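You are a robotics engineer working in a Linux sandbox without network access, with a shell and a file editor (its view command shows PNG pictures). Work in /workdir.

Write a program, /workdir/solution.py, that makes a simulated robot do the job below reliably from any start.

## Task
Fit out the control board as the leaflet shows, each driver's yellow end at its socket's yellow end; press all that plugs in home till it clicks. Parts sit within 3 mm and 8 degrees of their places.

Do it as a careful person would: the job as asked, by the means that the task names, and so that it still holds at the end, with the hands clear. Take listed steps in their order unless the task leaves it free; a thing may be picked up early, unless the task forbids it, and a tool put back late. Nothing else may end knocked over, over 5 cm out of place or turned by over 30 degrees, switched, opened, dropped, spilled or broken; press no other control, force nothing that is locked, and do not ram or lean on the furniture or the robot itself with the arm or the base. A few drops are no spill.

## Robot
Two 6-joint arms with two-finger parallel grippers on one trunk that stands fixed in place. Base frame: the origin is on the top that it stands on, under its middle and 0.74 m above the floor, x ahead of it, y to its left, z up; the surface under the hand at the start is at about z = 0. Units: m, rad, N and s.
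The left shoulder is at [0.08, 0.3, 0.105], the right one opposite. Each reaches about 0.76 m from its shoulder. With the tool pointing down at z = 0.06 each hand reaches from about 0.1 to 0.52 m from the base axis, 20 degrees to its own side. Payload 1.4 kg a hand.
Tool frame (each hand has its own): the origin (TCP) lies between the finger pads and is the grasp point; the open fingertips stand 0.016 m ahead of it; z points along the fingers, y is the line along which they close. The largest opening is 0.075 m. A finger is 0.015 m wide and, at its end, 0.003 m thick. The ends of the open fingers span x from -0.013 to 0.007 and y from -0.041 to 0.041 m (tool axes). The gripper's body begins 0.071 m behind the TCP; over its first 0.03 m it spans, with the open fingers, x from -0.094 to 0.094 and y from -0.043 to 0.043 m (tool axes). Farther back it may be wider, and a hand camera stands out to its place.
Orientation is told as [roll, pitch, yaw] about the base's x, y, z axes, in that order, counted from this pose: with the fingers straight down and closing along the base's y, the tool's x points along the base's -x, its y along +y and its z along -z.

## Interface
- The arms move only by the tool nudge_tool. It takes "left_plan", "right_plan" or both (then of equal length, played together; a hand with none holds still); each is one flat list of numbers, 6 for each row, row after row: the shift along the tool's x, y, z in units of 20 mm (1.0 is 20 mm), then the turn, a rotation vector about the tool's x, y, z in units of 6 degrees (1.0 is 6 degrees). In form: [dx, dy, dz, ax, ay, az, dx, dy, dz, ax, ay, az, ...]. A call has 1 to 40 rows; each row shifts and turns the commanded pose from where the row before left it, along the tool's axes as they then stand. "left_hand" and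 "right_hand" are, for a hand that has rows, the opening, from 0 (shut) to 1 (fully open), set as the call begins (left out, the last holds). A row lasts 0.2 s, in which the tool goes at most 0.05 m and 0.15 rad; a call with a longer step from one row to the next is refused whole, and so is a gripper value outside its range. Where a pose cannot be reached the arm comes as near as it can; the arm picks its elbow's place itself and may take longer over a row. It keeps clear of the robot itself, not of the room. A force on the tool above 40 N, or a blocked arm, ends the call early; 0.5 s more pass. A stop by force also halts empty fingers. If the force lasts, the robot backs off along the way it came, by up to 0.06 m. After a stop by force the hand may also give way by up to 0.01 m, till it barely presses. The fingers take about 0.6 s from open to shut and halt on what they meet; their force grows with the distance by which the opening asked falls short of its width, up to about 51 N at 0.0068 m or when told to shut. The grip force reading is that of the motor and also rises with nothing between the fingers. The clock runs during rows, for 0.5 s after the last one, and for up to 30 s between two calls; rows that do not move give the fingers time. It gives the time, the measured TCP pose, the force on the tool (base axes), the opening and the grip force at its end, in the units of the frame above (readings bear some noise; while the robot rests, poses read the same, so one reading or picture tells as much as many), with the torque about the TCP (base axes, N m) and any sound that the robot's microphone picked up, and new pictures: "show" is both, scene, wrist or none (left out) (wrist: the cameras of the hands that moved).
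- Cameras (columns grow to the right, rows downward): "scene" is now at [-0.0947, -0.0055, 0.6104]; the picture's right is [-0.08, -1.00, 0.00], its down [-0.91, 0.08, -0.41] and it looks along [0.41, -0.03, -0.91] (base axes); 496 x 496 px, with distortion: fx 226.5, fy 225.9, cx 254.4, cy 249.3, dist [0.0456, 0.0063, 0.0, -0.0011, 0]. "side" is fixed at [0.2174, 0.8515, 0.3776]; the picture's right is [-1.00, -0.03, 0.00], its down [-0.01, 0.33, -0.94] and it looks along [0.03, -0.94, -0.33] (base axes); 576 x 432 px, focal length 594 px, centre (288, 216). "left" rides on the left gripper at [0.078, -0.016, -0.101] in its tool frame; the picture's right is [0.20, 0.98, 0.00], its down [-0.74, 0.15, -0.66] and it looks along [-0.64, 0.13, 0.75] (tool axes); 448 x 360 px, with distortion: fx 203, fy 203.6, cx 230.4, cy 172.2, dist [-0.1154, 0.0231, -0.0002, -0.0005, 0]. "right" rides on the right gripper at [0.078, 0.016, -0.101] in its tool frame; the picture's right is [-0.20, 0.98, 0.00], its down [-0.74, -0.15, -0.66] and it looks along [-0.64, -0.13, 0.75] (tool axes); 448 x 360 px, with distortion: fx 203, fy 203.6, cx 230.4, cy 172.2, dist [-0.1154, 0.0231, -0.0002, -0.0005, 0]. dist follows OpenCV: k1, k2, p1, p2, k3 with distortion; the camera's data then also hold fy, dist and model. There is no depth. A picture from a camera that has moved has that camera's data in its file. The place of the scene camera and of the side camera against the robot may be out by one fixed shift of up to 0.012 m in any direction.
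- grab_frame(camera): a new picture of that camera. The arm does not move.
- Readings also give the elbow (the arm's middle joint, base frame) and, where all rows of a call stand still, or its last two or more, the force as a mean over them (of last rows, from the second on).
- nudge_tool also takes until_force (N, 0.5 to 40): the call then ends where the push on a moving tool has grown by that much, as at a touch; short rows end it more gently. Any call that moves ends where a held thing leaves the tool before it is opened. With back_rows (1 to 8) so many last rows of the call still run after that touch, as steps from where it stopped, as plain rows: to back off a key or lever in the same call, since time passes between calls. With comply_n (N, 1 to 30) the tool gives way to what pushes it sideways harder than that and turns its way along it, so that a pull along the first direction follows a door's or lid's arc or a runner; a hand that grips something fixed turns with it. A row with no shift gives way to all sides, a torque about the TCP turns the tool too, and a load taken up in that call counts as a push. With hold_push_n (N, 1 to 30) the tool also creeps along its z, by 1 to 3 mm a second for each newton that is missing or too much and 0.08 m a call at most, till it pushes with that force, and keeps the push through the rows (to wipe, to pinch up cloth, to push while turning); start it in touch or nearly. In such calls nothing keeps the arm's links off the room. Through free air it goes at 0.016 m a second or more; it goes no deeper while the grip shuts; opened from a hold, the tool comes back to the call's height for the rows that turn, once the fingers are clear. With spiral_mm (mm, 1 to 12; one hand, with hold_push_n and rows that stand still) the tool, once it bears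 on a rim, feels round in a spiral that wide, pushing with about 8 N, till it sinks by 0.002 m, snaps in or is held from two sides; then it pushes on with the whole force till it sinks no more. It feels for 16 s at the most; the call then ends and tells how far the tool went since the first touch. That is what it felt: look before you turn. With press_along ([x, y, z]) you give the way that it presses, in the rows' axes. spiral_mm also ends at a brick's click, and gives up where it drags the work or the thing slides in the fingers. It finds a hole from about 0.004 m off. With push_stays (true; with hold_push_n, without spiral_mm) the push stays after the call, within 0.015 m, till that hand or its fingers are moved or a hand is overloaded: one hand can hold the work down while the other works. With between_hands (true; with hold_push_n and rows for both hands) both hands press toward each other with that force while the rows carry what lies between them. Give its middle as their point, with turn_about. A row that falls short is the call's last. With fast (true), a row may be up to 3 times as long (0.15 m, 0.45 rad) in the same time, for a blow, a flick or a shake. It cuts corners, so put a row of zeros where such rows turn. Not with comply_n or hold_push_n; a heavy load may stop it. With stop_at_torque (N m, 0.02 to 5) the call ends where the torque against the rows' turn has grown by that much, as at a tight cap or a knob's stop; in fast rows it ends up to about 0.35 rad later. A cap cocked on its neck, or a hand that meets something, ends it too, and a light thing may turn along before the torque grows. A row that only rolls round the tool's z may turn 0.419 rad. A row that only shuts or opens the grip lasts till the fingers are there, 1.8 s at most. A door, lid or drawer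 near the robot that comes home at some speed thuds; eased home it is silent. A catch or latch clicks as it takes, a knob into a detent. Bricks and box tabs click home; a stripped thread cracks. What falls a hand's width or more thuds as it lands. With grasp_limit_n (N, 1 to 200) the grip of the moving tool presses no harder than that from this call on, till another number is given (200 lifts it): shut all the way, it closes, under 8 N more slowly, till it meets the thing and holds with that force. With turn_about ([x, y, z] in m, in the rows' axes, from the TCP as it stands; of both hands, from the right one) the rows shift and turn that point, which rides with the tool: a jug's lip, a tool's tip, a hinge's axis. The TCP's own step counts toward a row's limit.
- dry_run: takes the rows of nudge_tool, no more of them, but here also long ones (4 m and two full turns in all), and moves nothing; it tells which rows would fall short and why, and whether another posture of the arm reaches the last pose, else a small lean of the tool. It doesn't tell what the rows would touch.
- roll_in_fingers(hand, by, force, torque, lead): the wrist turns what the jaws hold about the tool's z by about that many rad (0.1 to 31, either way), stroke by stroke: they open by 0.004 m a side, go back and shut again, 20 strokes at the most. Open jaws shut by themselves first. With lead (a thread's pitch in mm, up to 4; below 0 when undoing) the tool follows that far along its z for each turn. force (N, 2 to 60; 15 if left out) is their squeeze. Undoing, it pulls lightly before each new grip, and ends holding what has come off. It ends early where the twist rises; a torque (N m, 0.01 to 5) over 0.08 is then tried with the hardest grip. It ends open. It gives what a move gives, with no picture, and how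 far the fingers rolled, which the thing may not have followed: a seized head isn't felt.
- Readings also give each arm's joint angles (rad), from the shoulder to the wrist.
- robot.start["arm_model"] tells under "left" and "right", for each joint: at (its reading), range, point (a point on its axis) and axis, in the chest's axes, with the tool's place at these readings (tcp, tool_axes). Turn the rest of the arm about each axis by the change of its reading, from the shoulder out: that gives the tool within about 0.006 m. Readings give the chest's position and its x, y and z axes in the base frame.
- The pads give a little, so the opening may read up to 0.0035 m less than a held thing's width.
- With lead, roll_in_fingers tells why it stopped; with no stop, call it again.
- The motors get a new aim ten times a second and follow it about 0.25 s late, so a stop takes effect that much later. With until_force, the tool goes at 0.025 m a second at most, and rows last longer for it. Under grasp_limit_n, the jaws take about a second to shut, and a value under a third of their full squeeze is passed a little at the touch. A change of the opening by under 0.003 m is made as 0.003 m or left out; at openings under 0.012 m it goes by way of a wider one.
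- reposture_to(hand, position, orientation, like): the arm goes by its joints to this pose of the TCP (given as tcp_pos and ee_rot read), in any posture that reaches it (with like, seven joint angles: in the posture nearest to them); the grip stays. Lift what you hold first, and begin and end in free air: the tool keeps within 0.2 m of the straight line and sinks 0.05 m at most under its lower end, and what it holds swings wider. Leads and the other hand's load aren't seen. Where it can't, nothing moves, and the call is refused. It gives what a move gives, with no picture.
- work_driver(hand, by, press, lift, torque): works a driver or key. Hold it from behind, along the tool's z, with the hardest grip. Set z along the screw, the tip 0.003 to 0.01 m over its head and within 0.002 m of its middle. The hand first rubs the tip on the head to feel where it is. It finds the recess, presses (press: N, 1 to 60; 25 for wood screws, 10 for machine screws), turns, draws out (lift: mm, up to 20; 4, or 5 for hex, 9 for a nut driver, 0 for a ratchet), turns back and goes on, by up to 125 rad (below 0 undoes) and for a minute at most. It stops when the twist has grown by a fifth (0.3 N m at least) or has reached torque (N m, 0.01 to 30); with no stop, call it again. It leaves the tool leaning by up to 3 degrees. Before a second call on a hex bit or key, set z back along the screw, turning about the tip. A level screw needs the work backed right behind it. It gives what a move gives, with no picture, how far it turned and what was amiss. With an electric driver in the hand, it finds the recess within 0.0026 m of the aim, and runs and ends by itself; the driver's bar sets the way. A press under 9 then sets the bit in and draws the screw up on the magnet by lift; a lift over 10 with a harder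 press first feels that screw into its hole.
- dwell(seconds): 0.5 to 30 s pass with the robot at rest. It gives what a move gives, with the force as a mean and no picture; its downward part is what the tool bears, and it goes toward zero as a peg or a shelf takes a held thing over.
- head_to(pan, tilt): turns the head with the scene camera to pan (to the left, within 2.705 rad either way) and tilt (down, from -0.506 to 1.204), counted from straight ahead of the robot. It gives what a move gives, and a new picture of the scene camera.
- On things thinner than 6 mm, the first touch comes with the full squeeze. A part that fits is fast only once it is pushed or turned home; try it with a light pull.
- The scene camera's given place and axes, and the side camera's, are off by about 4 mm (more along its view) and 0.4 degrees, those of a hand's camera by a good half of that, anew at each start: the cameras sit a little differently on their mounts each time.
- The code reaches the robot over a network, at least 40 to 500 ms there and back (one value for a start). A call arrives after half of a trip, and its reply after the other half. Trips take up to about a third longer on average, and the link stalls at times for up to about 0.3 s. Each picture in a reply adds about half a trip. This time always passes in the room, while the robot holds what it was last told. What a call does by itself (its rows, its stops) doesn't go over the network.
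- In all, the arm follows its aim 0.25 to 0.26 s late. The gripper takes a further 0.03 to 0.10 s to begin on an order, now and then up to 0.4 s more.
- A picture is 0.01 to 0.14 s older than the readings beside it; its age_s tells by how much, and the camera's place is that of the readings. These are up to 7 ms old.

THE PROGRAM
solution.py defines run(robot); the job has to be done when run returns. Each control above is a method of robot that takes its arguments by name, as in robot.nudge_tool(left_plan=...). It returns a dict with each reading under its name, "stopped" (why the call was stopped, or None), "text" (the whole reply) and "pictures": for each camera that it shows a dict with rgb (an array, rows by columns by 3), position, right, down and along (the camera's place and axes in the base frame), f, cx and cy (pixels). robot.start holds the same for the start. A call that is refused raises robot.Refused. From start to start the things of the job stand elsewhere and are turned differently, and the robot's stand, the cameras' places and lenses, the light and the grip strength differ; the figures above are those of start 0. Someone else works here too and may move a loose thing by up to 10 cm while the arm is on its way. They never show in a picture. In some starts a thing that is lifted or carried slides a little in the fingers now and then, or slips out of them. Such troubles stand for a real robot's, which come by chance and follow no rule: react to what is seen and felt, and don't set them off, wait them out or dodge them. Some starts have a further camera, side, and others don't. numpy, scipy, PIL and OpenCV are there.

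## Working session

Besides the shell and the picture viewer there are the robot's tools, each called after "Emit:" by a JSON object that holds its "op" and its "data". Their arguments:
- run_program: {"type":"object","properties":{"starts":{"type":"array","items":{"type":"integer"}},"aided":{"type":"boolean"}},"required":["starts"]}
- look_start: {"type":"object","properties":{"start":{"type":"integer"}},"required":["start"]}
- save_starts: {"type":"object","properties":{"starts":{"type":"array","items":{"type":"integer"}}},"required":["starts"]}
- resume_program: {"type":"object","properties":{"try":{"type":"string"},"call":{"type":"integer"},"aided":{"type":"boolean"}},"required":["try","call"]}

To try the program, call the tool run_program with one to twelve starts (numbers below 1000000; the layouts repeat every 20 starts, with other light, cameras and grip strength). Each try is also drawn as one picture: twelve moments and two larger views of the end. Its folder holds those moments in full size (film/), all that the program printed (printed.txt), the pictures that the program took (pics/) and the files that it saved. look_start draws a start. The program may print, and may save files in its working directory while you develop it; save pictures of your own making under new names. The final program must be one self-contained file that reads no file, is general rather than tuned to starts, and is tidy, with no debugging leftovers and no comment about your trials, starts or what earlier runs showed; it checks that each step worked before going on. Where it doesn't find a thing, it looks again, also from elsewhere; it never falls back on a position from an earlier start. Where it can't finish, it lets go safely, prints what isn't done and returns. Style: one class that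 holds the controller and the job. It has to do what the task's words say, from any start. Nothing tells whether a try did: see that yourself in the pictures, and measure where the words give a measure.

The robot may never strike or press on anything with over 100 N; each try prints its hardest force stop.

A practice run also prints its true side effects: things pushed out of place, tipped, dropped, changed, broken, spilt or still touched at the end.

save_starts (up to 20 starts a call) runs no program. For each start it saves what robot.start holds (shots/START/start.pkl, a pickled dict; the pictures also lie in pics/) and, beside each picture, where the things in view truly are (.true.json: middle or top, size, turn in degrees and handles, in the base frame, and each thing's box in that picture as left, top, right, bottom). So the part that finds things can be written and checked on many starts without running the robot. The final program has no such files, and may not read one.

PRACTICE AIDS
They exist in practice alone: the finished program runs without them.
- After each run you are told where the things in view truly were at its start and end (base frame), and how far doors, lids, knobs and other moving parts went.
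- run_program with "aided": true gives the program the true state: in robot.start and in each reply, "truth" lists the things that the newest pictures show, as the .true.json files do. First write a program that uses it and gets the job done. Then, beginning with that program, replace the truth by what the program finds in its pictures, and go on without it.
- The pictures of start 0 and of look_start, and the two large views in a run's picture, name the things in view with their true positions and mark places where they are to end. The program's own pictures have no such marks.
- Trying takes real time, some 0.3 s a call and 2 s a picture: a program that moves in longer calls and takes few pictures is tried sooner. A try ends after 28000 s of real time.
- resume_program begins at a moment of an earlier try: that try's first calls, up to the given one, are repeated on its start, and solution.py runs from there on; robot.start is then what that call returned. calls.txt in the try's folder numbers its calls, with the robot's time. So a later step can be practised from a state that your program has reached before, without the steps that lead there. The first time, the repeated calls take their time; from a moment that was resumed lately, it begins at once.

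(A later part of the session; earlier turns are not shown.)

```bash
cd /workdir; cat src/d_vision.py
```

```text
from c_models import *


# ---------------------------------------------------------------- drawing

def lens_of(f, fy, cx, cy, dist, size):
    """A camera's optics, with the rays of its pixels at single and double density."""
    lens = Record(K=np.array([[f, 0, cx], [0, fy, cy], [0, 0, 1]]), f=f, dist=np.array(dist, float), size=size, rays={})
    for fine in (1, 2):
        col, row = np.meshgrid(np.arange(size[0] * fine), np.arange(size[1] * fine))
        jitter = (np.stack([row, col], -1) * 0.381966 % 1 - 0.5) * (fine > 1)
        rays = rays_of(lens, (np.stack([col, row], -1) + 0.5 + jitter) / fine - 0.5).astype(F32)
        lens.rays[fine] = rays[..., 0].copy(), rays[..., 1].copy()
    (uy, ux), (vy, vx) = map(np.gradient, lens.rays[1])
    lens.stretch = np.stack([vy, -uy, -vx, ux], -1) / (ux * vy - uy * vx)[..., None]
    lens.widest = 1.05 * float(np.hypot(*lens.rays[1]).max())
    return lens


def rays_of(lens, px):
    px = np.asarray(px, float)
    flat = cv2.undistortPointsIter(px.reshape(-1, 1, 2), lens.K, lens.dist, None, None, (1, 12, 0))
    return np.concatenate([flat.reshape(px.shape), np.ones(px.shape[:-1] + (1,))], -1)


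def pixels(lens, P):
    depth = np.maximum(P[..., 2], 1e-3)
    x, y = P[..., 0] / depth, P[..., 1] / depth
    r2 = np.minimum(x * x + y * y, lens.widest ** 2)
    k1, k2, p1, p2, k3 = lens.dist
    gain = 1 + r2 * (k1 + r2 * (k2 + r2 * k3))
    return np.stack([lens.K[0, 0] * (x * gain + p2 * r2) + lens.K[0, 2],
                     lens.K[1, 1] * (y * gain + p1 * r2) + lens.K[1, 2]], -1)


def in_picture(lens, px, border=0):
    return ((px >= border) & (px <= np.subtract(lens.size, 1 + border))).all(-1)


def flow(lens, P, pivot):
    """Pixels of camera points, and how they move with a twist about the pivot."""
    px = pixels(lens, P)
    return px, np.moveaxis(pixels(lens, carry(twist(np.eye(6) * 1e-4, pivot), P)) - px, 0, -1) / 1e-4


def window_of(lens, P, pad):
    px = pixels(lens, P)
    return np.clip([px.min(0) - pad, px.max(0) + pad + 1], 0, lens.size).astype(int)


def crop(image, window, fine=1):
    (x0, y0), (x1, y1) = window * fine
    return image[y0:y1, x0:x1]


def blur(image, sigma):
    return cv2.GaussianBlur(image, (0, 0), sigma).reshape(image.shape) if sigma > 0 else image


def halved(image):
    small = cv2.resize(image, (image.shape[1] // 2, image.shape[0] // 2), interpolation=cv2.INTER_AREA)
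    return small.reshape(small.shape[:2] + image.shape[2:])


def render(lens, window, shape, X, others=()):
    """Keys and inverse depth of a shape at double density; other shapes hide it. X leads into the camera's frame."""
    U, V = (crop(g, window, 2) for g in lens.rays[2])
    nearness, keys = np.zeros(U.shape, F32), np.zeros(U.shape, np.uint8)
    for rank, (body, Y) in enumerate([(shape, X), *others]):
        if rank == 1:
            screen = np.where(nearness > 0, nearness * (1 + 0.001 * nearness), np.inf)
        verts = carry(Y, body.verts)
        px = pixels(lens, verts)
        low, high = np.minimum.reduceat(px, body.firsts), np.maximum.reduceat(px, body.firsts)
        pad = 1 + np.minimum(((high - low).max(1, keepdims=True) / 45) ** 2, 200)
        boxes = np.clip(2 * (np.stack([low - pad, high + pad + 1], 1) - window[0]), 0, U.shape[::-1]).astype(int)
        shown = (boxes[:, 1] > boxes[:, 0]).all(1) & (np.maximum.reduceat(verts[:, 2], body.firsts) > 0.01)
        for k in np.flatnonzero(shown):
            p, box = body.pieces[k], boxes[k]
            normals = p.normals @ Y[:3, :3].T
            d = p.offsets + normals @ Y[:3, 3]
            planes = (normals / np.where(abs(d) < 1e-9, 1e-9, d)[:, None]).astype(F32)
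            u, v, far = crop(U, box), crop(V, box), crop(screen if rank else nearness, box).copy()
            near, ids = np.full(u.shape, np.inf, F32), np.ones(u.shape, np.uint8)
            for a, front, key in zip(planes, d < 0, p.ids):
                w = a[0] * u + a[1] * v + a[2]
                if not front:
                    np.maximum(far, w, out=far)
                    continue
                if not rank:
                    np.copyto(ids, key, where=w < near)
                np.minimum(near, w, out=near)
            hit = (near > far) & (d < 0).any()
            np.copyto(crop(keys, box), ids, where=hit)
            if not rank:
                np.copyto(crop(nearness, box), near, where=hit)
    return keys, nearness


# ---------------------------------------------------------------- fitting a shape to a picture

def filled_in(values, weight, sigma):
    """A smooth estimate of the values from the weighted pixels, taken from farther off where there are none."""
    rows, cols = weight.shape
    sums = blur(np.concatenate([values * weight[..., None], weight[..., None]], -1), sigma)
    wide = cv2.resize(blur(cv2.resize(sums, (cols // 3 + 1, rows // 3 + 1)), sigma), (cols, rows))
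    sums = sums + 0.02 * wide + 1e-4 * wide.mean((0, 1))
    return sums[..., :-1] / (sums[..., -1:] + 1e-12)


def compare(view, shape, X, others, pivot, soft):
    """Normal equations for the twist that brings the drawn shape onto the picture; shades are fitted along."""
    lens, sigma = view.lens, np.hypot(view.blur, soft)
    window = window_of(lens, carry(X, shape.verts), 6 + 3 * soft)
    if np.diff(window, axis=0).min() < 8:
        return None
    keys, nearness = render(lens, window, shape, X, others)
    shown = np.flatnonzero(np.bincount(keys.ravel(), minlength=3)[2:]) + 2
    cover = np.stack([blur(halved((keys == k).astype(F32)), sigma) for k in (0, 1, *shown)], -1)
    back, known, cover = cover[..., 0], np.clip(1 - 8 * cover[..., 1], 0, 1), cover[..., 2:]
    image = blur(crop(view.rgb, window), soft)
    moments = np.concatenate([image, (image * image).sum(-1, keepdims=True)], -1)
    ground = filled_in(moments, known * (back > 0.97), 1.5 + soft)
    unrest, ground = np.maximum(ground[..., 3] - (ground[..., :3] ** 2).sum(-1), 0), ground[..., :3]
    weight = known * (back < 0.97) / (1 + back * back * unrest / 300)
    used = weight > 0
    if (used & (back < 0.5)).sum() < 12:
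        return None

    a, y, trust, paints = cover[used], (image - back[..., None] * ground)[used], weight[used], shape.colours[shown]
    gain = ((a @ paints * y).sum() + 1) / (((a @ paints) ** 2).sum() + 1)
    stiffness = 1.5 + 15 * soft
    for _ in range(2):
        aw = a.T * trust
        colours = np.linalg.solve(aw @ a + stiffness * np.eye(len(shown)), aw @ y + stiffness * gain * paints)
        trust = weight[used] / (1 + ((y - a @ colours) ** 2).sum(1) / 1500)
    drawn = cover @ colours.astype(F32) + back[..., None] * ground
    rest = image - drawn
    for k in np.flatnonzero((weight[used] @ a > 150) & (soft == 0)):
        drawn += cover[..., k, None] * filled_in(rest, known * cover[..., k] ** 4 + F32(1e-6), 4)
    rest = image - drawn
    error = (rest * rest).sum(-1)

    gx, gy = (cv2.Sobel(drawn, -1, *d, ksize=1) / 2 for d in ((1, 0), (0, 1)))
    noise = 60 + 0.02 * (gx * gx + gy * gy).sum(-1)
    near = cv2.dilate(nearness, np.ones((int(4 * sigma + 2) | 1,) * 2, np.uint8))[1::2, 1::2]
    used &= near > 0
    u, v = (crop(g, window)[used][:, None] for g in lens.rays[1])
    near, stretch, gx, gy = near[used][:, None], crop(lens.stretch, window)[used], gx[used], gy[used]
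    gu, gv = gx * stretch[:, :1] + gy * stretch[:, 2:3], gx * stretch[:, 1:2] + gy * stretch[:, 3:]
    pull = -np.stack([gu, gv, -gu * u - gv * v], -1) * near[..., None]
    lever = np.stack([u, v, 1 + 0 * u], -1) / near[..., None] - pivot
    J = np.concatenate([pull, np.cross(lever, pull)], -1).reshape(-1, 6)
    Jw = J.T * np.repeat((weight / (noise + blur(error, 1.0)))[used], 3)
    info, pull = Jw @ J, Jw @ rest[used].ravel()
    # Neighbouring pixels err alike, so no fit is believed to better than a part of a pixel.
    sharpness = np.trace(info[:2, :2]) / 2 * (norm(pivot) / lens.f) ** 2
    scale = 1 / (4 + sharpness * (shape.blunt * (1 + soft)) ** 2)
    misfit, plain = np.log1p(error / noise), np.log1p(((image - blur(image, 1.5 + soft)) ** 2).sum(-1) / 60)
    return Record(info=info * scale, pull=pull * scale, cost=float((weight * misfit).sum() / weight.sum()),
                  edges=float((known * (back < 0.995) * (plain - misfit)).sum()))


def align(view, shape, X, others, belief, softs):
    """The pose near X that best fits both the picture and the belief, with the last normal equations."""
    firmness, fit = np.linalg.inv(belief.cov), None
    for soft, steps in softs:
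        for _ in range(steps):
            fit = compare(view, shape, X, others, belief.pivot, soft)
            if fit is None:
                return None
            fit.X = X
            step = np.linalg.solve(fit.info + firmness, fit.pull - firmness @ gap(X, belief.X, belief.pivot))
            X = twist(1.4 * step, belief.pivot) @ X
            if step @ fit.info @ step < 0.3:
                break
    return fit


def align_all(shots, shape, X, softs, tilt=0.4):
    """Fits a shape in the base frame to several pictures, each of whose cameras may be slightly off."""
    firm, loose = np.linalg.inv(scatter(0.0008, 0.005)), np.linalg.inv(scatter(0.008, [tilt, tilt, 0.4]))
    start, poses = X, [X] * len(shots)
    for soft in softs:
        pivot, terms = carry(X, shape.middle), []
        total, pull = loose.copy(), -loose @ gap(X, start, pivot)
        for shot, Y in zip(shots, poses):
            fit = compare(shot.view, shape, shot.into @ Y, shot.others, carry(shot.into, pivot), soft)
            axes, off = np.kron(np.eye(2), shot.into[:3, :3]), gap(Y, X, pivot)
            info, own = (axes.T @ fit.info @ axes, fit.pull @ axes) if fit else (0 * firm, 0 * off)
            give = np.linalg.inv(info + firm)
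            total += firm @ give @ info
            pull += firm @ give @ (own + info @ off)
            terms.append((give, own - firm @ off))
        step = np.linalg.solve(total, pull)
        poses = [twist(1.4 * give @ (own + firm @ step), pivot) @ Y for (give, own), Y in zip(terms, poses)]
        X = twist(1.4 * step, pivot) @ X
    return X, poses, np.linalg.inv(total)


def traits(rgb):
    grey = rgb.mean(-1, keepdims=True)
    return np.concatenate([(rgb[..., :2] - rgb[..., 1:]) * (110 / (grey + 35)), 45 * np.log(grey + 18)], -1)


def peak_offset(before, at, after):
    return (before - after) / (2 * (before - 2 * at + after) - 1e-9)


def lock(view, shape, X, others, cov, pivot, reach):
    """Moves a large shape onto the picture by matching patches round its marks; also tells how many agree."""
    lens = view.lens
    keys, _ = render(lens, np.array([(0, 0), lens.size]), shape, X, others)
    colours = shape.colours * np.array([1 if k[1] in (5, -1) else 0.6 for k in shape.keys], F32)[:, None]
    hidden, want = halved((keys == 1).astype(F32)), traits(blur(halved(colours[keys]), 0.8))
    have = cv2.copyMakeBorder(traits(blur(view.rgb, 0.5)), *[reach] * 4, cv2.BORDER_REPLICATE)
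    marks, found = carry(X, shape.marks), []
    for mark, px in zip(marks, pixels(lens, marks)):
        if mark[2] < 0.03 or not in_picture(lens, px, 3):
            continue
        window = window_of(lens, mark[None], np.clip(0.015 * lens.f / mark[2], 5, 22))
        if crop(hidden, window).mean() > 0.1:
            continue
        match = cv2.matchTemplate(crop(have, window + [[0], [2 * reach]]), crop(want, window), cv2.TM_CCOEFF_NORMED)
        j, i = np.unravel_index(match.argmax(), match.shape)
        if match[j, i] > 0.4 and 0 < i < 2 * reach and 0 < j < 2 * reach:
            offset = i + peak_offset(*match[j, i - 1:i + 2]), j + peak_offset(*match[j - 1:j + 2, i])
            found.append([*mark, *(px + offset - reach)])
    if len(found) < 3:
        return X, 0
    marks, seen = np.hsplit(np.array(found), [3])
    px, J = flow(lens, marks, pivot)
    firmness = np.linalg.inv(cov)
    picks = np.random.default_rng(0).random((150, len(marks))).argsort()[:, :3]
    At = J[picks].reshape(-1, 6, 6).transpose(0, 2, 1)
    steps = np.linalg.solve(At @ At.transpose(0, 2, 1) + firmness, At @ (seen - px)[picks].reshape(-1, 6, 1))[..., 0]
    error = ((seen - px - np.einsum('nij,kj->kni', J, steps)) ** 2).sum(-1)
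    step = steps[np.argmin(np.minimum(error, 6).sum(1) + 0.3 * (steps @ firmness * steps).sum(1))]
    for _ in range(5):
        px, J = flow(lens, carry(twist(step, pivot), marks), pivot)
        error = ((seen - px) ** 2).sum(-1)
        Jw = J / (1 + error[:, None, None] / 1.5) ** 2
        step += np.linalg.solve(np.einsum('nij,nik->jk', Jw, J) + firmness,
                                np.einsum('nij,ni->j', Jw, seen - px) - firmness @ step)
    return twist(step, pivot) @ X, int((error < 2).sum())


# ---------------------------------------------------------------- finding a shape by its colours

def unlikeness(look, colour, shadow):
    """How unlike the traits of each pixel are to a colour, lit or in shadow at some cost; from 0 to 2.5."""
    least = 2.5
    for shade, cost in ((np.array(colour), 0), (np.multiply(colour, [0.5, 0.44, 0.37]) + [7, 5, 3], shadow)):
        own = traits(shade.astype(F32))
        vivid = np.r_[own[:2] - 11, 0]
        spread = np.diag([3.3, 3.3, 12]) ** 2 + np.outer(vivid, vivid) / 20
        off = (look - own) @ np.linalg.cholesky(np.linalg.inv(spread)).astype(F32)
        least = np.minimum(least, cost + 1.2 * np.log1p((off * off).sum(-1) / 3))
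    return least


def evidence(rgb, paints, grounds):
    """How much each pixel speaks for each paint rather than for one of the background colours."""
    look = traits(rgb)
    ground = np.min([unlikeness(look, colour, 0.8) for colour in grounds], 0)
    signs = np.stack([ground - unlikeness(look, PAINT[paint], 0.2) for paint in paints], -1)
    if 'steel' in paints:  # It mirrors the other paints.
        steel = signs[..., paints.index('steel')]
        np.maximum(steel, signs.max(-1) - 0.4, out=steel)
    return signs


def grounds_round(view, spot, radius):
    """The main colours in a ring round a camera point."""
    ring = spin(Z_AXIS, np.arange(48) * np.pi / 24)[:, None, :, 0] * radius * np.array([1.05, 1.2, 1.35, 1.5])[:, None]
    px = np.clip(pixels(view.lens, spot + ring @ facing(spot).T), 0, np.subtract(view.lens.size, 1)).astype(int)
    samples = view.rgb[px[..., 1], px[..., 0]].reshape(-1, 3)
    cv2.setRNGSeed(0)
    _, labels, colours = cv2.kmeans(samples, 4, None, (1, 8, 0), 2, cv2.KMEANS_PP_CENTERS)
    return colours[np.bincount(labels.ravel(), minlength=4) > 0.12 * len(samples)] + 1


def stencils_of(shape, size=28, count=160):
    """Where a shape's paints show from many sides."""
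    if shape.stencils is None:
        cell = 2.15 * shape.radius / size
        lens = lens_of(0.2 / cell, 0.2 / cell, size / 2 - 0.5, size / 2 - 0.5, np.zeros(5), (size, size))
        k = np.arange(count)
        sides = np.swapaxes(spin(Z_AXIS, k * 2.399963) @ spin(Y_AXIS, np.arccos(1 - (2 * k + 1) / count)), 1, 2)
        window = np.array([(0, 0), lens.size])
        keys = [render(lens, window, shape, pose(R, 0.2 * Z_AXIS - R @ shape.middle))[0] for R in sides]
        masks = np.array([halved(shape.named[k]).ravel() for k in keys])
        shape.stencils = Record(size=size, cell=cell, sides=sides, masks=masks)
    return shape.stencils


def guesses(view, shape, spot, grounds, up, keep, turns=24, slack=6):
    """Likely poses of a shape whose middle is near a camera point; those that lie flat are favoured."""
    stencils = stencils_of(shape)
    size, wide = stencils.size, stencils.size + 2 * slack
    steps = (np.arange(wide) - wide / 2 + 0.5) * stencils.cell
    plane = np.stack([*np.meshgrid(steps, steps), np.zeros((wide, wide))], -1).reshape(-1, 3)
    rolls = facing(spot) @ spin(Z_AXIS, np.arange(turns) * 2 * np.pi / turns)
    points = carry(pose(rolls, spot), plane).reshape(-1, 3)
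    window = window_of(view.lens, points, 2)
    if np.diff(window, axis=0).min() < 4:
        return []
    signs = evidence(crop(view.rgb, window), shape.names, grounds) * crop(view.open, window)[..., None]
    signs = blur(signs, 0.5 * stencils.cell * view.lens.f / norm(spot))
    px = (pixels(view.lens, points) - window[0]).astype(F32).reshape(-1, wide, 2)
    patches = np.stack([cv2.remap(s.copy(), px, None, cv2.INTER_LINEAR) for s in np.moveaxis(signs, -1, 0)], -1)
    patches = patches.reshape(turns, wide, wide, -1)
    shifts = np.array([(i, j) for i in range(0, 2 * slack + 1, 2) for j in range(0, 2 * slack + 1, 2)])
    scores = np.stack([patches[:, j:j + size, i:i + size].reshape(turns, -1) @ stencils.masks.T for i, j in shifts])
    centres = carry(pose(rolls, spot), np.pad(shifts[scores.argmax(0)] - slack, [(0, 0), (0, 0), (0, 1)]) * stencils.cell)
    R, scores = (rolls[:, None] @ stencils.sides).reshape(-1, 3, 3), scores.max(0).ravel()
    scores = scores + 0.15 * abs(scores.max()) * abs(up @ R).max(1) ** 8
    found = []
    for _ in range(keep):
        k = scores.argmax()
        found.append(pose(R[k], centres.reshape(-1, 3)[k] - R[k] @ shape.middle))
        for twin in shape.twins:
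            scores[(R * (R[k] @ twin[:3, :3])).sum((1, 2)) > 1 + 2 * np.cos(0.6)] = -np.inf
    return found


def merit(view, shape, X, others, grounds, reach=0):
    """The best shift of a shape in the picture within reach, the evidence for it, and the pixels it covers."""
    window = window_of(view.lens, carry(X, shape.verts), 2)
    if np.diff(window, axis=0).min() < 4:
        return X, 0, 0
    masks = halved(shape.named[render(view.lens, window, shape, X, others)[0]])
    wide = window + [[-reach], [reach]]
    inside = np.clip(wide, 0, view.lens.size)
    signs = evidence(crop(view.rgb, inside), shape.names, grounds) * crop(view.open, inside)[..., None]
    signs = np.pad(signs, [*abs(wide - inside).T[::-1], (0, 0)])
    match = sum(cv2.matchTemplate(signs[..., k], masks[..., k], cv2.TM_CCORR) for k in range(masks.shape[-1]))
    j, i = np.unravel_index(match.argmax(), match.shape)
    middle = carry(X, shape.middle)
    ray = rays_of(view.lens, pixels(view.lens, middle) + (i - reach, j - reach))
    return shifted(X, unit(ray) * norm(middle) - middle), float(match[j, i]), float(masks.sum())


PLAN_CELL, PLAN_LOW, PLAN_HIGH = 0.003, np.array([0, -0.7]), np.array([0.8, 0.7])


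def plan_pixels(view, camera, height):
    """For the cells of a level grid over the table: their pixels, and whether the picture shows them."""
    x, y = np.meshgrid(*map(np.arange, PLAN_LOW, PLAN_HIGH, [PLAN_CELL] * 2))
    P = carry(inv(camera), np.stack([x, y, np.full(x.shape, height)], -1).reshape(-1, 3)).reshape(x.shape + (3,))
    px = pixels(view.lens, P).astype(F32)
    shown = in_picture(view.lens, px, 1) & (norm(P[..., :2]) < view.lens.widest * P[..., 2])
    return px * shown[..., None], shown * cv2.remap(view.open, px * shown[..., None], None, cv2.INTER_LINEAR)


def plan_of(views, height, paints, grounds):
    """The evidence for each paint on a level grid, as the mean over pictures given with their cameras."""
    total, weight = 0, 0.05
    for view, camera in views:
        px, shown = plan_pixels(view, camera, height)
        signs = evidence(cv2.remap(view.rgb, px, None, cv2.INTER_LINEAR), paints, grounds)
        total, weight = total + signs * shown[..., None], weight + shown[..., None]
    return (total / weight).astype(F32)


def plan_search(plan, shape, paints, yaws, lying=np.eye(3)):
    """For each turn about the vertical: how well a shape's top view fits the plan at best, and its pose there."""
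    size = 2 * int(shape.radius / PLAN_CELL) + 3
    lens = lens_of(5 / PLAN_CELL, 5 / PLAN_CELL, size // 2, size // 2, np.zeros(5), (size, size))
    top_view = pose(DOWN @ lying, 5 * Z_AXIS - DOWN @ lying @ shape.middle)
    masks = halved(shape.named[render(lens, np.array([(0, 0), lens.size]), shape, top_view)[0]])[:, ::-1]
    found = []
    for yaw in yaws:
        turn = cv2.getRotationMatrix2D((size // 2, size // 2), -np.degrees(yaw), 1)
        match = sum(cv2.filter2D(plan[..., k], -1, cv2.warpAffine(masks[..., shape.names.index(paint)], turn, (size, size)),
                                 borderType=cv2.BORDER_CONSTANT) for k, paint in enumerate(paints))
        j, i = np.unravel_index(match.argmax(), match.shape)
        R = spin(Z_AXIS, yaw) @ lying
        origin = PLAN_LOW + np.array([i, j]) * PLAN_CELL - (R @ shape.middle)[:2]
        found.append((float(match[j, i]), pose(R, [*origin, -(shape.verts @ R[2]).min()])))
    return sorted(found, key=lambda f: -f[0])
```

```bash
cd /workdir; cat src/e_filter.py src/f_motion.py
```

```text
from d_vision import *


# ---------------------------------------------------------------- the controller and the job

# Errors of an arm in the filter's state: joint offsets, their drift with posture, sag per N m, camera mount, base.
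OFFSET, DRIFT, SAG, MOUNT, BASE = (np.arange(k, min(k + 6, 27)) for k in range(0, 27, 6))
DRIFT_SIZE = 0.0025
ARM_ERRORS = np.r_[np.radians([0.8, 0.7, 0.9, 4, 2.2, 3.2]), [DRIFT_SIZE] * 6, np.array([1, 1, 1.5, 3, 5, 5]) * 1e-3,
                   [0.0028] * 3, [0.003] * 3, [0.0025] * 3]
USUAL_SAG = np.array([0, 0.5, 1.5, 3.5, 2, 0]) * 1e-3
FIRST = {'left': 0, 'right': 27, 'scene': 54, 'things': 60}


def arm_scatter(hand):
    """Covariance of an arm's errors: whatever its joints' offsets are, its readings are nearly right at home."""
    home = joints_for(hand, pose(DOWN, [0.4, 0.3 * SIDE[hand], 0.12]))[0]
    mix = np.diag(ARM_ERRORS)
    mix[BASE, :6] = (tool_at(hand, home) - tool_at(hand, home + mix[:6, :6] / 100))[:, :3, 3].T * 100
    return mix @ mix.T


class Setback(Exception):
    """A step did not work; the caller may try it again."""


class Job:
    """Holds what is known about the robot and the table, moves the arms and fits the parts."""

    def setup(self, robot):
        self.robot = robot
        self.rng = np.random.default_rng(0)
        self.lenses, self.gains, self.things = {}, {}, []
        self.state = np.zeros(FIRST['things'])
        self.cov = np.diag(np.r_[np.zeros(FIRST['scene']), [0.008] * 3, [0.007] * 3] ** 2)
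        for hand in HANDS:
            cells = slice(FIRST[hand], FIRST[hand] + len(ARM_ERRORS))
            self.cov[cells, cells] = arm_scatter(hand)
        self.mounts = {h: inv(tool_reading(robot.start, h)) @ camera_reading(robot.start['pictures'][h]) for h in HANDS}
        self.q, self.opening, self.fences = {}, {}, []
        self.balls = {hand: hand_balls(hand, (0.006, 0.014, 0.035)) for hand in HANDS}
        self.close_balls = {hand: hand_balls(hand, (0.004, 0.016, 0.05)) for hand in HANDS}
        self.note(robot.start)
        self.board, self.leaflet = self.add('control board', board_shape()), self.add('leaflet', leaflet_shape())
        self.trays = {hand: self.add('parts board', parts_board_shape(hand)) for hand in HANDS}
        self.steps = leaflet_steps()
        self.parts = [self.add(step.shape.kind, step.shape) for step in self.steps]

    # ------------------------------------------------------------ the filter

    def add(self, name, shape, **more):
        thing = Record(name=name, shape=shape, X=None, holder=None, cells=np.arange(6) + len(self.state), **more)
        self.state, self.cov = np.pad(self.state, (0, 6)), np.pad(self.cov, (0, 6))
        self.things.append(thing)
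        return thing

    def place(self, thing, X, cov, holder=None):
        """Starts the estimate of a thing anew, in the frame of the table or of the hand or board that holds it."""
        thing.X, thing.holder = X, holder
        self.cov[thing.cells], self.cov[:, thing.cells] = 0, 0
        self.loosen(thing, cov)

    def loosen(self, thing, cov):
        self.cov[np.ix_(thing.cells, thing.cells)] += cov

    def note(self, reply):
        """Takes in the readings of a reply."""
        self.reply = reply
        for hand in HANDS:
            q = joints_for(hand, tool_reading(reply, hand))[0]
            moved = norm(q - self.q.get(hand, q))
            if moved > 0.002:
                kept, cells = 0.96 * np.exp(-moved / 0.8), FIRST[hand] + DRIFT
                self.state[cells] *= kept
                self.cov[cells] *= kept
                self.cov[:, cells] *= kept
                self.cov[cells, cells] += (1 - kept ** 2) * DRIFT_SIZE ** 2
            self.q[hand], self.opening[hand] = q, reply[hand + '_gripper_width']

    def joint_errors(self, hand, q, state):
        e = state[..., FIRST[hand]:]
        return e[..., OFFSET] + e[..., DRIFT] + (e[..., SAG] + USUAL_SAG) * gravity_torques(hand, q)

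    def links(self, hand, q, state=None):
        """Where the links and the tool truly are at these joint readings."""
        state = self.state if state is None else state
        return shifted(link_frames(hand, q + self.joint_errors(hand, q, state)), state[..., None, FIRST[hand] + BASE])

    def tool(self, hand, state=None):
        return self.links(hand, self.q[hand], state)[..., -1, :, :]

    def joints(self, hand, M):
        """The joint readings at which the tool truly is at these poses, and their room to the limits."""
        true, room = joints_for(hand, shifted(M, -self.state[FIRST[hand] + BASE]))
        q = true - self.joint_errors(hand, true - self.joint_errors(hand, true, self.state), self.state)
        return q, np.minimum(room, np.minimum(q - JOINT_LOW, JOINT_HIGH - q).min(-1))

    def mount(self, hand, state):
        return twist(state[..., FIRST[hand] + MOUNT], self.mounts[hand][:3, 3]) @ self.mounts[hand]

    def camera(self, view, state=None):
        state = self.state if state is None else state
        if view.name == 'scene':
            return twist(state[..., FIRST['scene']:FIRST['things']], view.given[:3, 3]) @ view.given
        return self.links(view.name, view.q[view.name], state)[..., -1, :, :] @ self.mount(view.name, state)

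    def where(self, thing, state=None):
        """A thing's pose in the base frame."""
        X = thing.X
        if state is not None and len(thing.cells):
            X = twist(state[..., thing.cells], carry(X, thing.shape.middle)) @ X
        if thing.holder is None:
            return X
        return (self.tool(thing.holder, state) if thing.holder in HANDS else self.where(self.board, state)) @ X

    def middle(self, thing):
        return carry(self.where(thing), thing.shape.middle)

    def belief(self, thing, view, state=None, pivot=None):
        """A thing's pose as a camera should see it, how that depends on the state, and how sure it is."""
        state = self.state if state is None else state
        cells = np.unique(np.r_[:FIRST['things'], self.board.cells, thing.cells])
        states = np.tile(state, (len(cells) + 1, 1))
        states[np.arange(len(cells)) + 1, cells] += 1e-4
        X = inv(self.camera(view, states)) @ self.where(thing, states)
        pivot = carry(X[0], thing.shape.middle) if pivot is None else pivot
        J = np.zeros((6, len(state)))
        J[:, cells] = gap(X[1:], X[0], pivot).T / 1e-4
        return Record(X=X[0], pivot=pivot, J=J, cov=J @ self.cov @ J.T + 1e-10 * np.eye(6))

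    def fuse(self, thing, view, fit, pivot):
        """Updates the whole state with the fit of one thing in one picture."""
        state = self.state
        for _ in range(3):
            belief = self.belief(thing, view, state, pivot)
            miss = gap(fit.X, belief.X, pivot) + belief.J @ (state - self.state)
            gain = self.cov @ belief.J.T @ np.linalg.inv(np.eye(6) + fit.info @ belief.cov)
            state = self.state + gain @ (fit.pull + fit.info @ miss)
        self.cov -= gain @ fit.info @ belief.J @ self.cov
        self.state, self.cov = state, (self.cov + self.cov.T) / 2
        for other in self.things:
            if other.X is not None:
                other.X = twist(state[other.cells], carry(other.X, other.shape.middle)) @ other.X
            state[other.cells] = 0

    # ------------------------------------------------------------ pictures

    def view_of(self, name, picture):
        """A picture at full and at half size."""
        views, rgb = [], picture['rgb'].astype(F32) * self.gains.get(name, F32(1))
        for k in (1, 2):
            optics = (picture['f'] / k, picture.get('fy', picture['f']) / k, (picture['cx'] + 0.5) / k - 0.5,
                      (picture['cy'] + 0.5) / k - 0.5, tuple(picture.get('dist', [0] * 5)), rgb.shape[1::-1])
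            if optics not in self.lenses:
                self.lenses[optics] = lens_of(*optics)
            views.append(Record(name=name, rgb=rgb, lens=self.lenses[optics], blur=0.65 if k == 1 else 0.4,
                                given=camera_reading(picture), q=dict(self.q), opening=dict(self.opening),
                                open=np.ones(rgb.shape[:2], F32)))
            rgb = halved(rgb)
        views[0].half = views[1]
        return views[0]

    def balance(self, name, picture):
        """Sets a camera's colour gains so that the wood in its picture has its usual colour."""
        view = self.masked(self.view_of(name, picture))
        px, shown = plan_pixels(view, self.camera(view), 0)
        near = (shown > 0.99)[60:-60, 35:190]
        rgb = cv2.remap(view.rgb, px, None, cv2.INTER_LINEAR)[60:-60, 35:190][near]
        wood = rgb[(rgb[:, 0] > 1.05 * rgb[:, 1]) & (rgb[:, 1] > 1.1 * rgb[:, 2]) & (rgb[:, 0] > 70)]
        self.gains[name] = (np.array(PAINT['wood']) / np.median(wood, 0)).astype(F32)

    def masked(self, view, thing=None, things=None):
        """The view with what the robot and known things cover marked as not open."""
        others = self.others(view, thing, things)
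        keys, _ = render(view.half.lens, np.array([(0, 0), view.half.lens.size]), BACKDROP, np.eye(4), others)
        covered = cv2.dilate((keys == 1).astype(np.uint8), np.ones((3, 3), np.uint8))
        view.open = 1 - cv2.resize(covered.astype(F32), view.lens.size)
        return view

    def arm_shapes(self, hand, view=None):
        """An arm and its hand as they stand now, or as they stood for a picture."""
        frames = self.links(hand, (view or self).q[hand])
        return list(zip(ARM_SHAPES, frames)) + [(hand_shape(hand, (view or self).opening[hand]), frames[-1])]

    def others(self, view, thing=None, things=None):
        """What may hide a thing in a picture, in the camera's frame."""
        shapes = [(t.shape, shifted(self.where(t), -0.003 * Z_AXIS * (t in self.trays.values())))
                  for t in (self.things if things is None else things) if t is not thing and t.X is not None]
        shapes += self.arm_shapes('left', view) + self.arm_shapes('right', view)
        into = inv(self.camera(view))
        return [(shape, into @ X) for shape, X in shapes]

    def sight_fingers(self, view):
        """Learns how the camera sits on its hand from the fingers in its picture."""
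        hand = view.name
        fingers = Record(shape=hand_shape(hand, self.opening[hand]), X=np.eye(4), holder=hand, cells=np.arange(0))
        belief = self.belief(fingers, view)
        fit = align(view.half, fingers.shape, belief.X, [], belief, [(4, 10), (2, 8), (0.8, 4)])
        fit = fit and align(view, fingers.shape, fit.X, [], belief, [(0, 6)])
        if fit:
            self.fuse(fingers, view, fit, belief.pivot)

    def sight_large(self, thing, view):
        """Measures the control board or a parts board in a picture; tells whether it was found near its place."""
        belief, others, shape = self.belief(thing, view), self.others(view, thing), thing.shape
        px, J = flow(view.lens, carry(belief.X, shape.marks), belief.pivot)
        shown = in_picture(view.lens, px, 5) & (carry(belief.X, shape.marks)[:, 2] > 0.03)
        if shown.sum() < 3:
            return False
        doubt = np.sqrt(np.einsum('nij,jk,nik->n', J, belief.cov, J)[shown].max())
        X = belief.X
        if doubt > 3:
            X, _ = lock(view.half, shape, X, others, belief.cov, belief.pivot, int(min(doubt + 3, 26)))
        X, agree = lock(view, shape, X, others, belief.cov + scatter(0.001, 0.005), belief.pivot, 8)
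        fit = agree >= min(5, 1 + len(shape.marks) // 4) and align(view, shape, X, others, belief, [(0, 4)])
        if not fit:
            return False
        miss = gap(fit.X, belief.X, belief.pivot)
        self.log('large', thing.name, view.name, 'doubt', doubt, 'agree', agree, shown.sum(), 'cost', fit.cost, 'miss', miss * 1e3, 'chi', miss @ np.linalg.solve(belief.cov, miss))
        self.fuse(thing, view, fit, belief.pivot)
        return True

    def log(self, *words):
        print(*[np.round(w, 2) if isinstance(w, (float, np.ndarray, np.floating)) else w for w in words], flush=True)
from e_filter import *

JOINT_WEIGHTS = np.array([1, 1, 1, 0.7, 0.7, 0.45])
REST = np.array([0.35, -0.6, 1.75, 1.3, 0, 0])
STILL = [0.0] * 6


class Job(Job):
    # ------------------------------------------------------------ moving

    def held(self, hand):
        return next((t for t in self.things if t.holder == hand), None)

    def walls(self, hand=None, without=()):
        """All that a hand must keep clear of; with no hand, the same without the arms."""
        shapes = [(TABLE, np.eye(4)), (STAND, np.eye(4))] + self.fences
        shapes += self.arm_shapes(OTHER[hand]) if hand else []
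        shapes += [(t.shape, self.where(t)) for t in self.things
                   if t.X is not None and t not in without and t.holder not in set(HANDS) - {OTHER.get(hand)}]
        return joined([walls_of(*shape) for shape in shapes])

    def room(self, hand, q, walls, opening=None, load=True, beyond=0.03):
        """How far an arm, its hand and its load stay off the walls at these joint readings."""
        frames, balls, part = self.links(hand, q), self.balls[hand], self.held(hand)
        points, radii = balls.points + balls.sides * (self.opening[hand] if opening is None else opening), balls.radii
        if load and part:
            points, radii = np.r_[points, carry(part.X, part.shape.skin)], np.pad(radii, (0, len(part.shape.skin)))
        room = clearance(walls, carry(frames[..., -1, :, :], points), radii, beyond)
        for link, heights, radius in ARM_BALLS:
            centres = carry(frames[..., link, :, :], np.outer(heights, Z_AXIS))
            room = np.minimum(room, clearance(walls, centres, radius, beyond))
        return room

    def nudge(self, hand, rows=STILL, opening=None, **options):
        if opening is not None:
            options[hand + '_hand'] = float(np.clip(opening / FULL_OPENING, 0, 1))
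        self.note(self.robot.nudge_tool(**{hand + '_plan': np.ravel(rows).tolist()}, **options))
        return self.reply

    def follow(self, hand, q, **options):
        """Moves along joint readings that begin with the present ones; tells why it stopped early, if it did."""
        rows = rows_for(tool_at(hand, q))
        for first in range(0, len(rows), 40):
            stopped = self.nudge(hand, rows[first:first + 40], **options)['stopped']
            if stopped:
                return stopped
        return None

    def leg(self, hand, start, end, step=0.04, turn=0.14):
        """Joint readings on the straight way between two postures, near enough to each other to be rows."""
        rows = rows_for(tool_at(hand, np.linspace(start, end, 11)))
        count = 10 * max(norm(rows[:, :3]).max() * 0.02 / step, norm(rows[:, 3:]).max() * np.radians(6) / turn)
        return np.linspace(start, end, int(count) + 2)

    def route(self, hand, goal, margin=0.022):
        """Postures that lead to the goal clear of everything, found on a lazily checked random roadmap."""
        walls, ends = self.walls(hand), np.array([self.q[hand], goal])
        end_room, end_tools = self.room(hand, ends, walls), self.links(hand, ends)[:, -1]

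        def clear(q):
            corners = carry(self.links(hand, q)[:, -1], [TIP, (0.09, 0, -0.1), (-0.09, 0, -0.1)])
            away = norm(corners[:, None] - carry(end_tools, [TIP, (0.09, 0, -0.1), (-0.09, 0, -0.1)])).max(-1)
            return self.room(hand, q, walls) > np.minimum(margin, (end_room - 0.002 + 0.15 * away).min(1))

        if clear(self.leg(hand, *ends, 0.012, 0.07)).all():
            return ends
        backed = [shifted(M, way * far) for M in end_tools for far in (0.03, 0.07)
                  for way in (Z_AXIS, -M[:3, 2], unit(Z_AXIS - M[:3, 2] + 1e-3))]
        backed, reach = self.joints(hand, np.array(backed))
        for spread in (0.35, 0.7):
            nodes = ends[0] + self.rng.random((120, 1)) * (ends[1] - ends[0]) + spread * self.rng.normal(size=(120, 6))
            nodes = np.r_[backed[reach > 0.03], np.clip(nodes, JOINT_LOW + 0.1, JOINT_HIGH - 0.1)]
            nodes = np.r_[ends, nodes[clear(nodes)][:60]]
            cost, checked = norm((nodes[:, None] - nodes) * JOINT_WEIGHTS) + 0.1, set()
            for _ in range(150):
                way = cheapest_way(cost)
                if way is None:
                    break
                for a, b in sorted(set(zip(way, way[1:])) - checked):
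                    if not clear(self.leg(hand, nodes[a], nodes[b], 0.012, 0.07)).all():
                        cost[a, b] = cost[b, a] = np.inf
                        break
                    checked.add((a, b))
                else:
                    return nodes[way]
        return None

    def travel(self, hand, goal, postures=None):
        """Goes to a posture by a clear way."""
        for _ in range(2):
            postures = self.route(hand, goal) if postures is None else postures
            if postures is None:
                raise Setback(f'the {hand} hand finds no clear way')
            path = np.concatenate([self.leg(hand, a, b) for a, b in zip(postures, postures[1:])])
            stopped, postures = self.follow(hand, path), None
            if stopped:
                raise Setback(f'the {hand} hand was stopped: {stopped}')
            if norm(rows_for(tool_at(hand, np.array([self.q[hand], goal])))[0]) < 1:
                return
        raise Setback(f'the {hand} hand falls short of its goal')

    def rest(self, hand):
        goal = REST * [SIDE[hand], 1, 1, 1, 1, 1]
        if norm(self.q[hand] - goal) > 0.2:
            self.travel(hand, goal)

    def slide(self, hand, M, step=0.015, **options):
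        """Moves the tool straight to a pose."""
        q, _ = self.joints(hand, straight(self.tool(hand), M, step))
        return self.follow(hand, q, **options)

    def viewpoint(self, hand, spot, near, far, cost, target=None, rows=(-0.6, -0.25), count=4000):
        """Goes to a posture whose camera sees the spot; cost rates the directions and distances it is seen from."""
        side, distance = unit(self.rng.normal(size=(count, 3))), self.rng.uniform(near, far, count)
        ray = np.c_[self.rng.uniform(-0.5, 0.5, count), self.rng.uniform(*rows, count), np.ones(count)]
        R = facing(-side) @ spin(Z_AXIS, self.rng.uniform(-np.pi, np.pi, count)) @ np.swapaxes(facing(ray), 1, 2)
        q, reach = self.joints(hand, pose(R, spot + side * distance[:, None]) @ inv(self.mount(hand, self.state)))
        total = cost(side, distance) + 0.25 * norm((q - self.q[hand]) * JOINT_WEIGHTS)
        order = [k for k in np.argsort(total) if reach[k] > 0.08 and np.isfinite(total[k])]
        walls, screens = self.walls(hand), self.walls(hand, [target])
        for first in range(0, len(order), 25):
            some = np.array(order[first:first + 25])
            sight = spot + side[some, None] * np.linspace(0.18 * distance[some], distance[some], 20).T[..., None]
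            for k in some[(self.room(hand, q[some], walls) > 0.02) & (clearance(screens, sight) > 0.002)][:2]:
                postures = self.route(hand, q[k])
                if postures is not None:
                    self.travel(hand, q[k], postures)
                    return side[k]
        raise Setback(f'the {hand} camera cannot see the spot')
```

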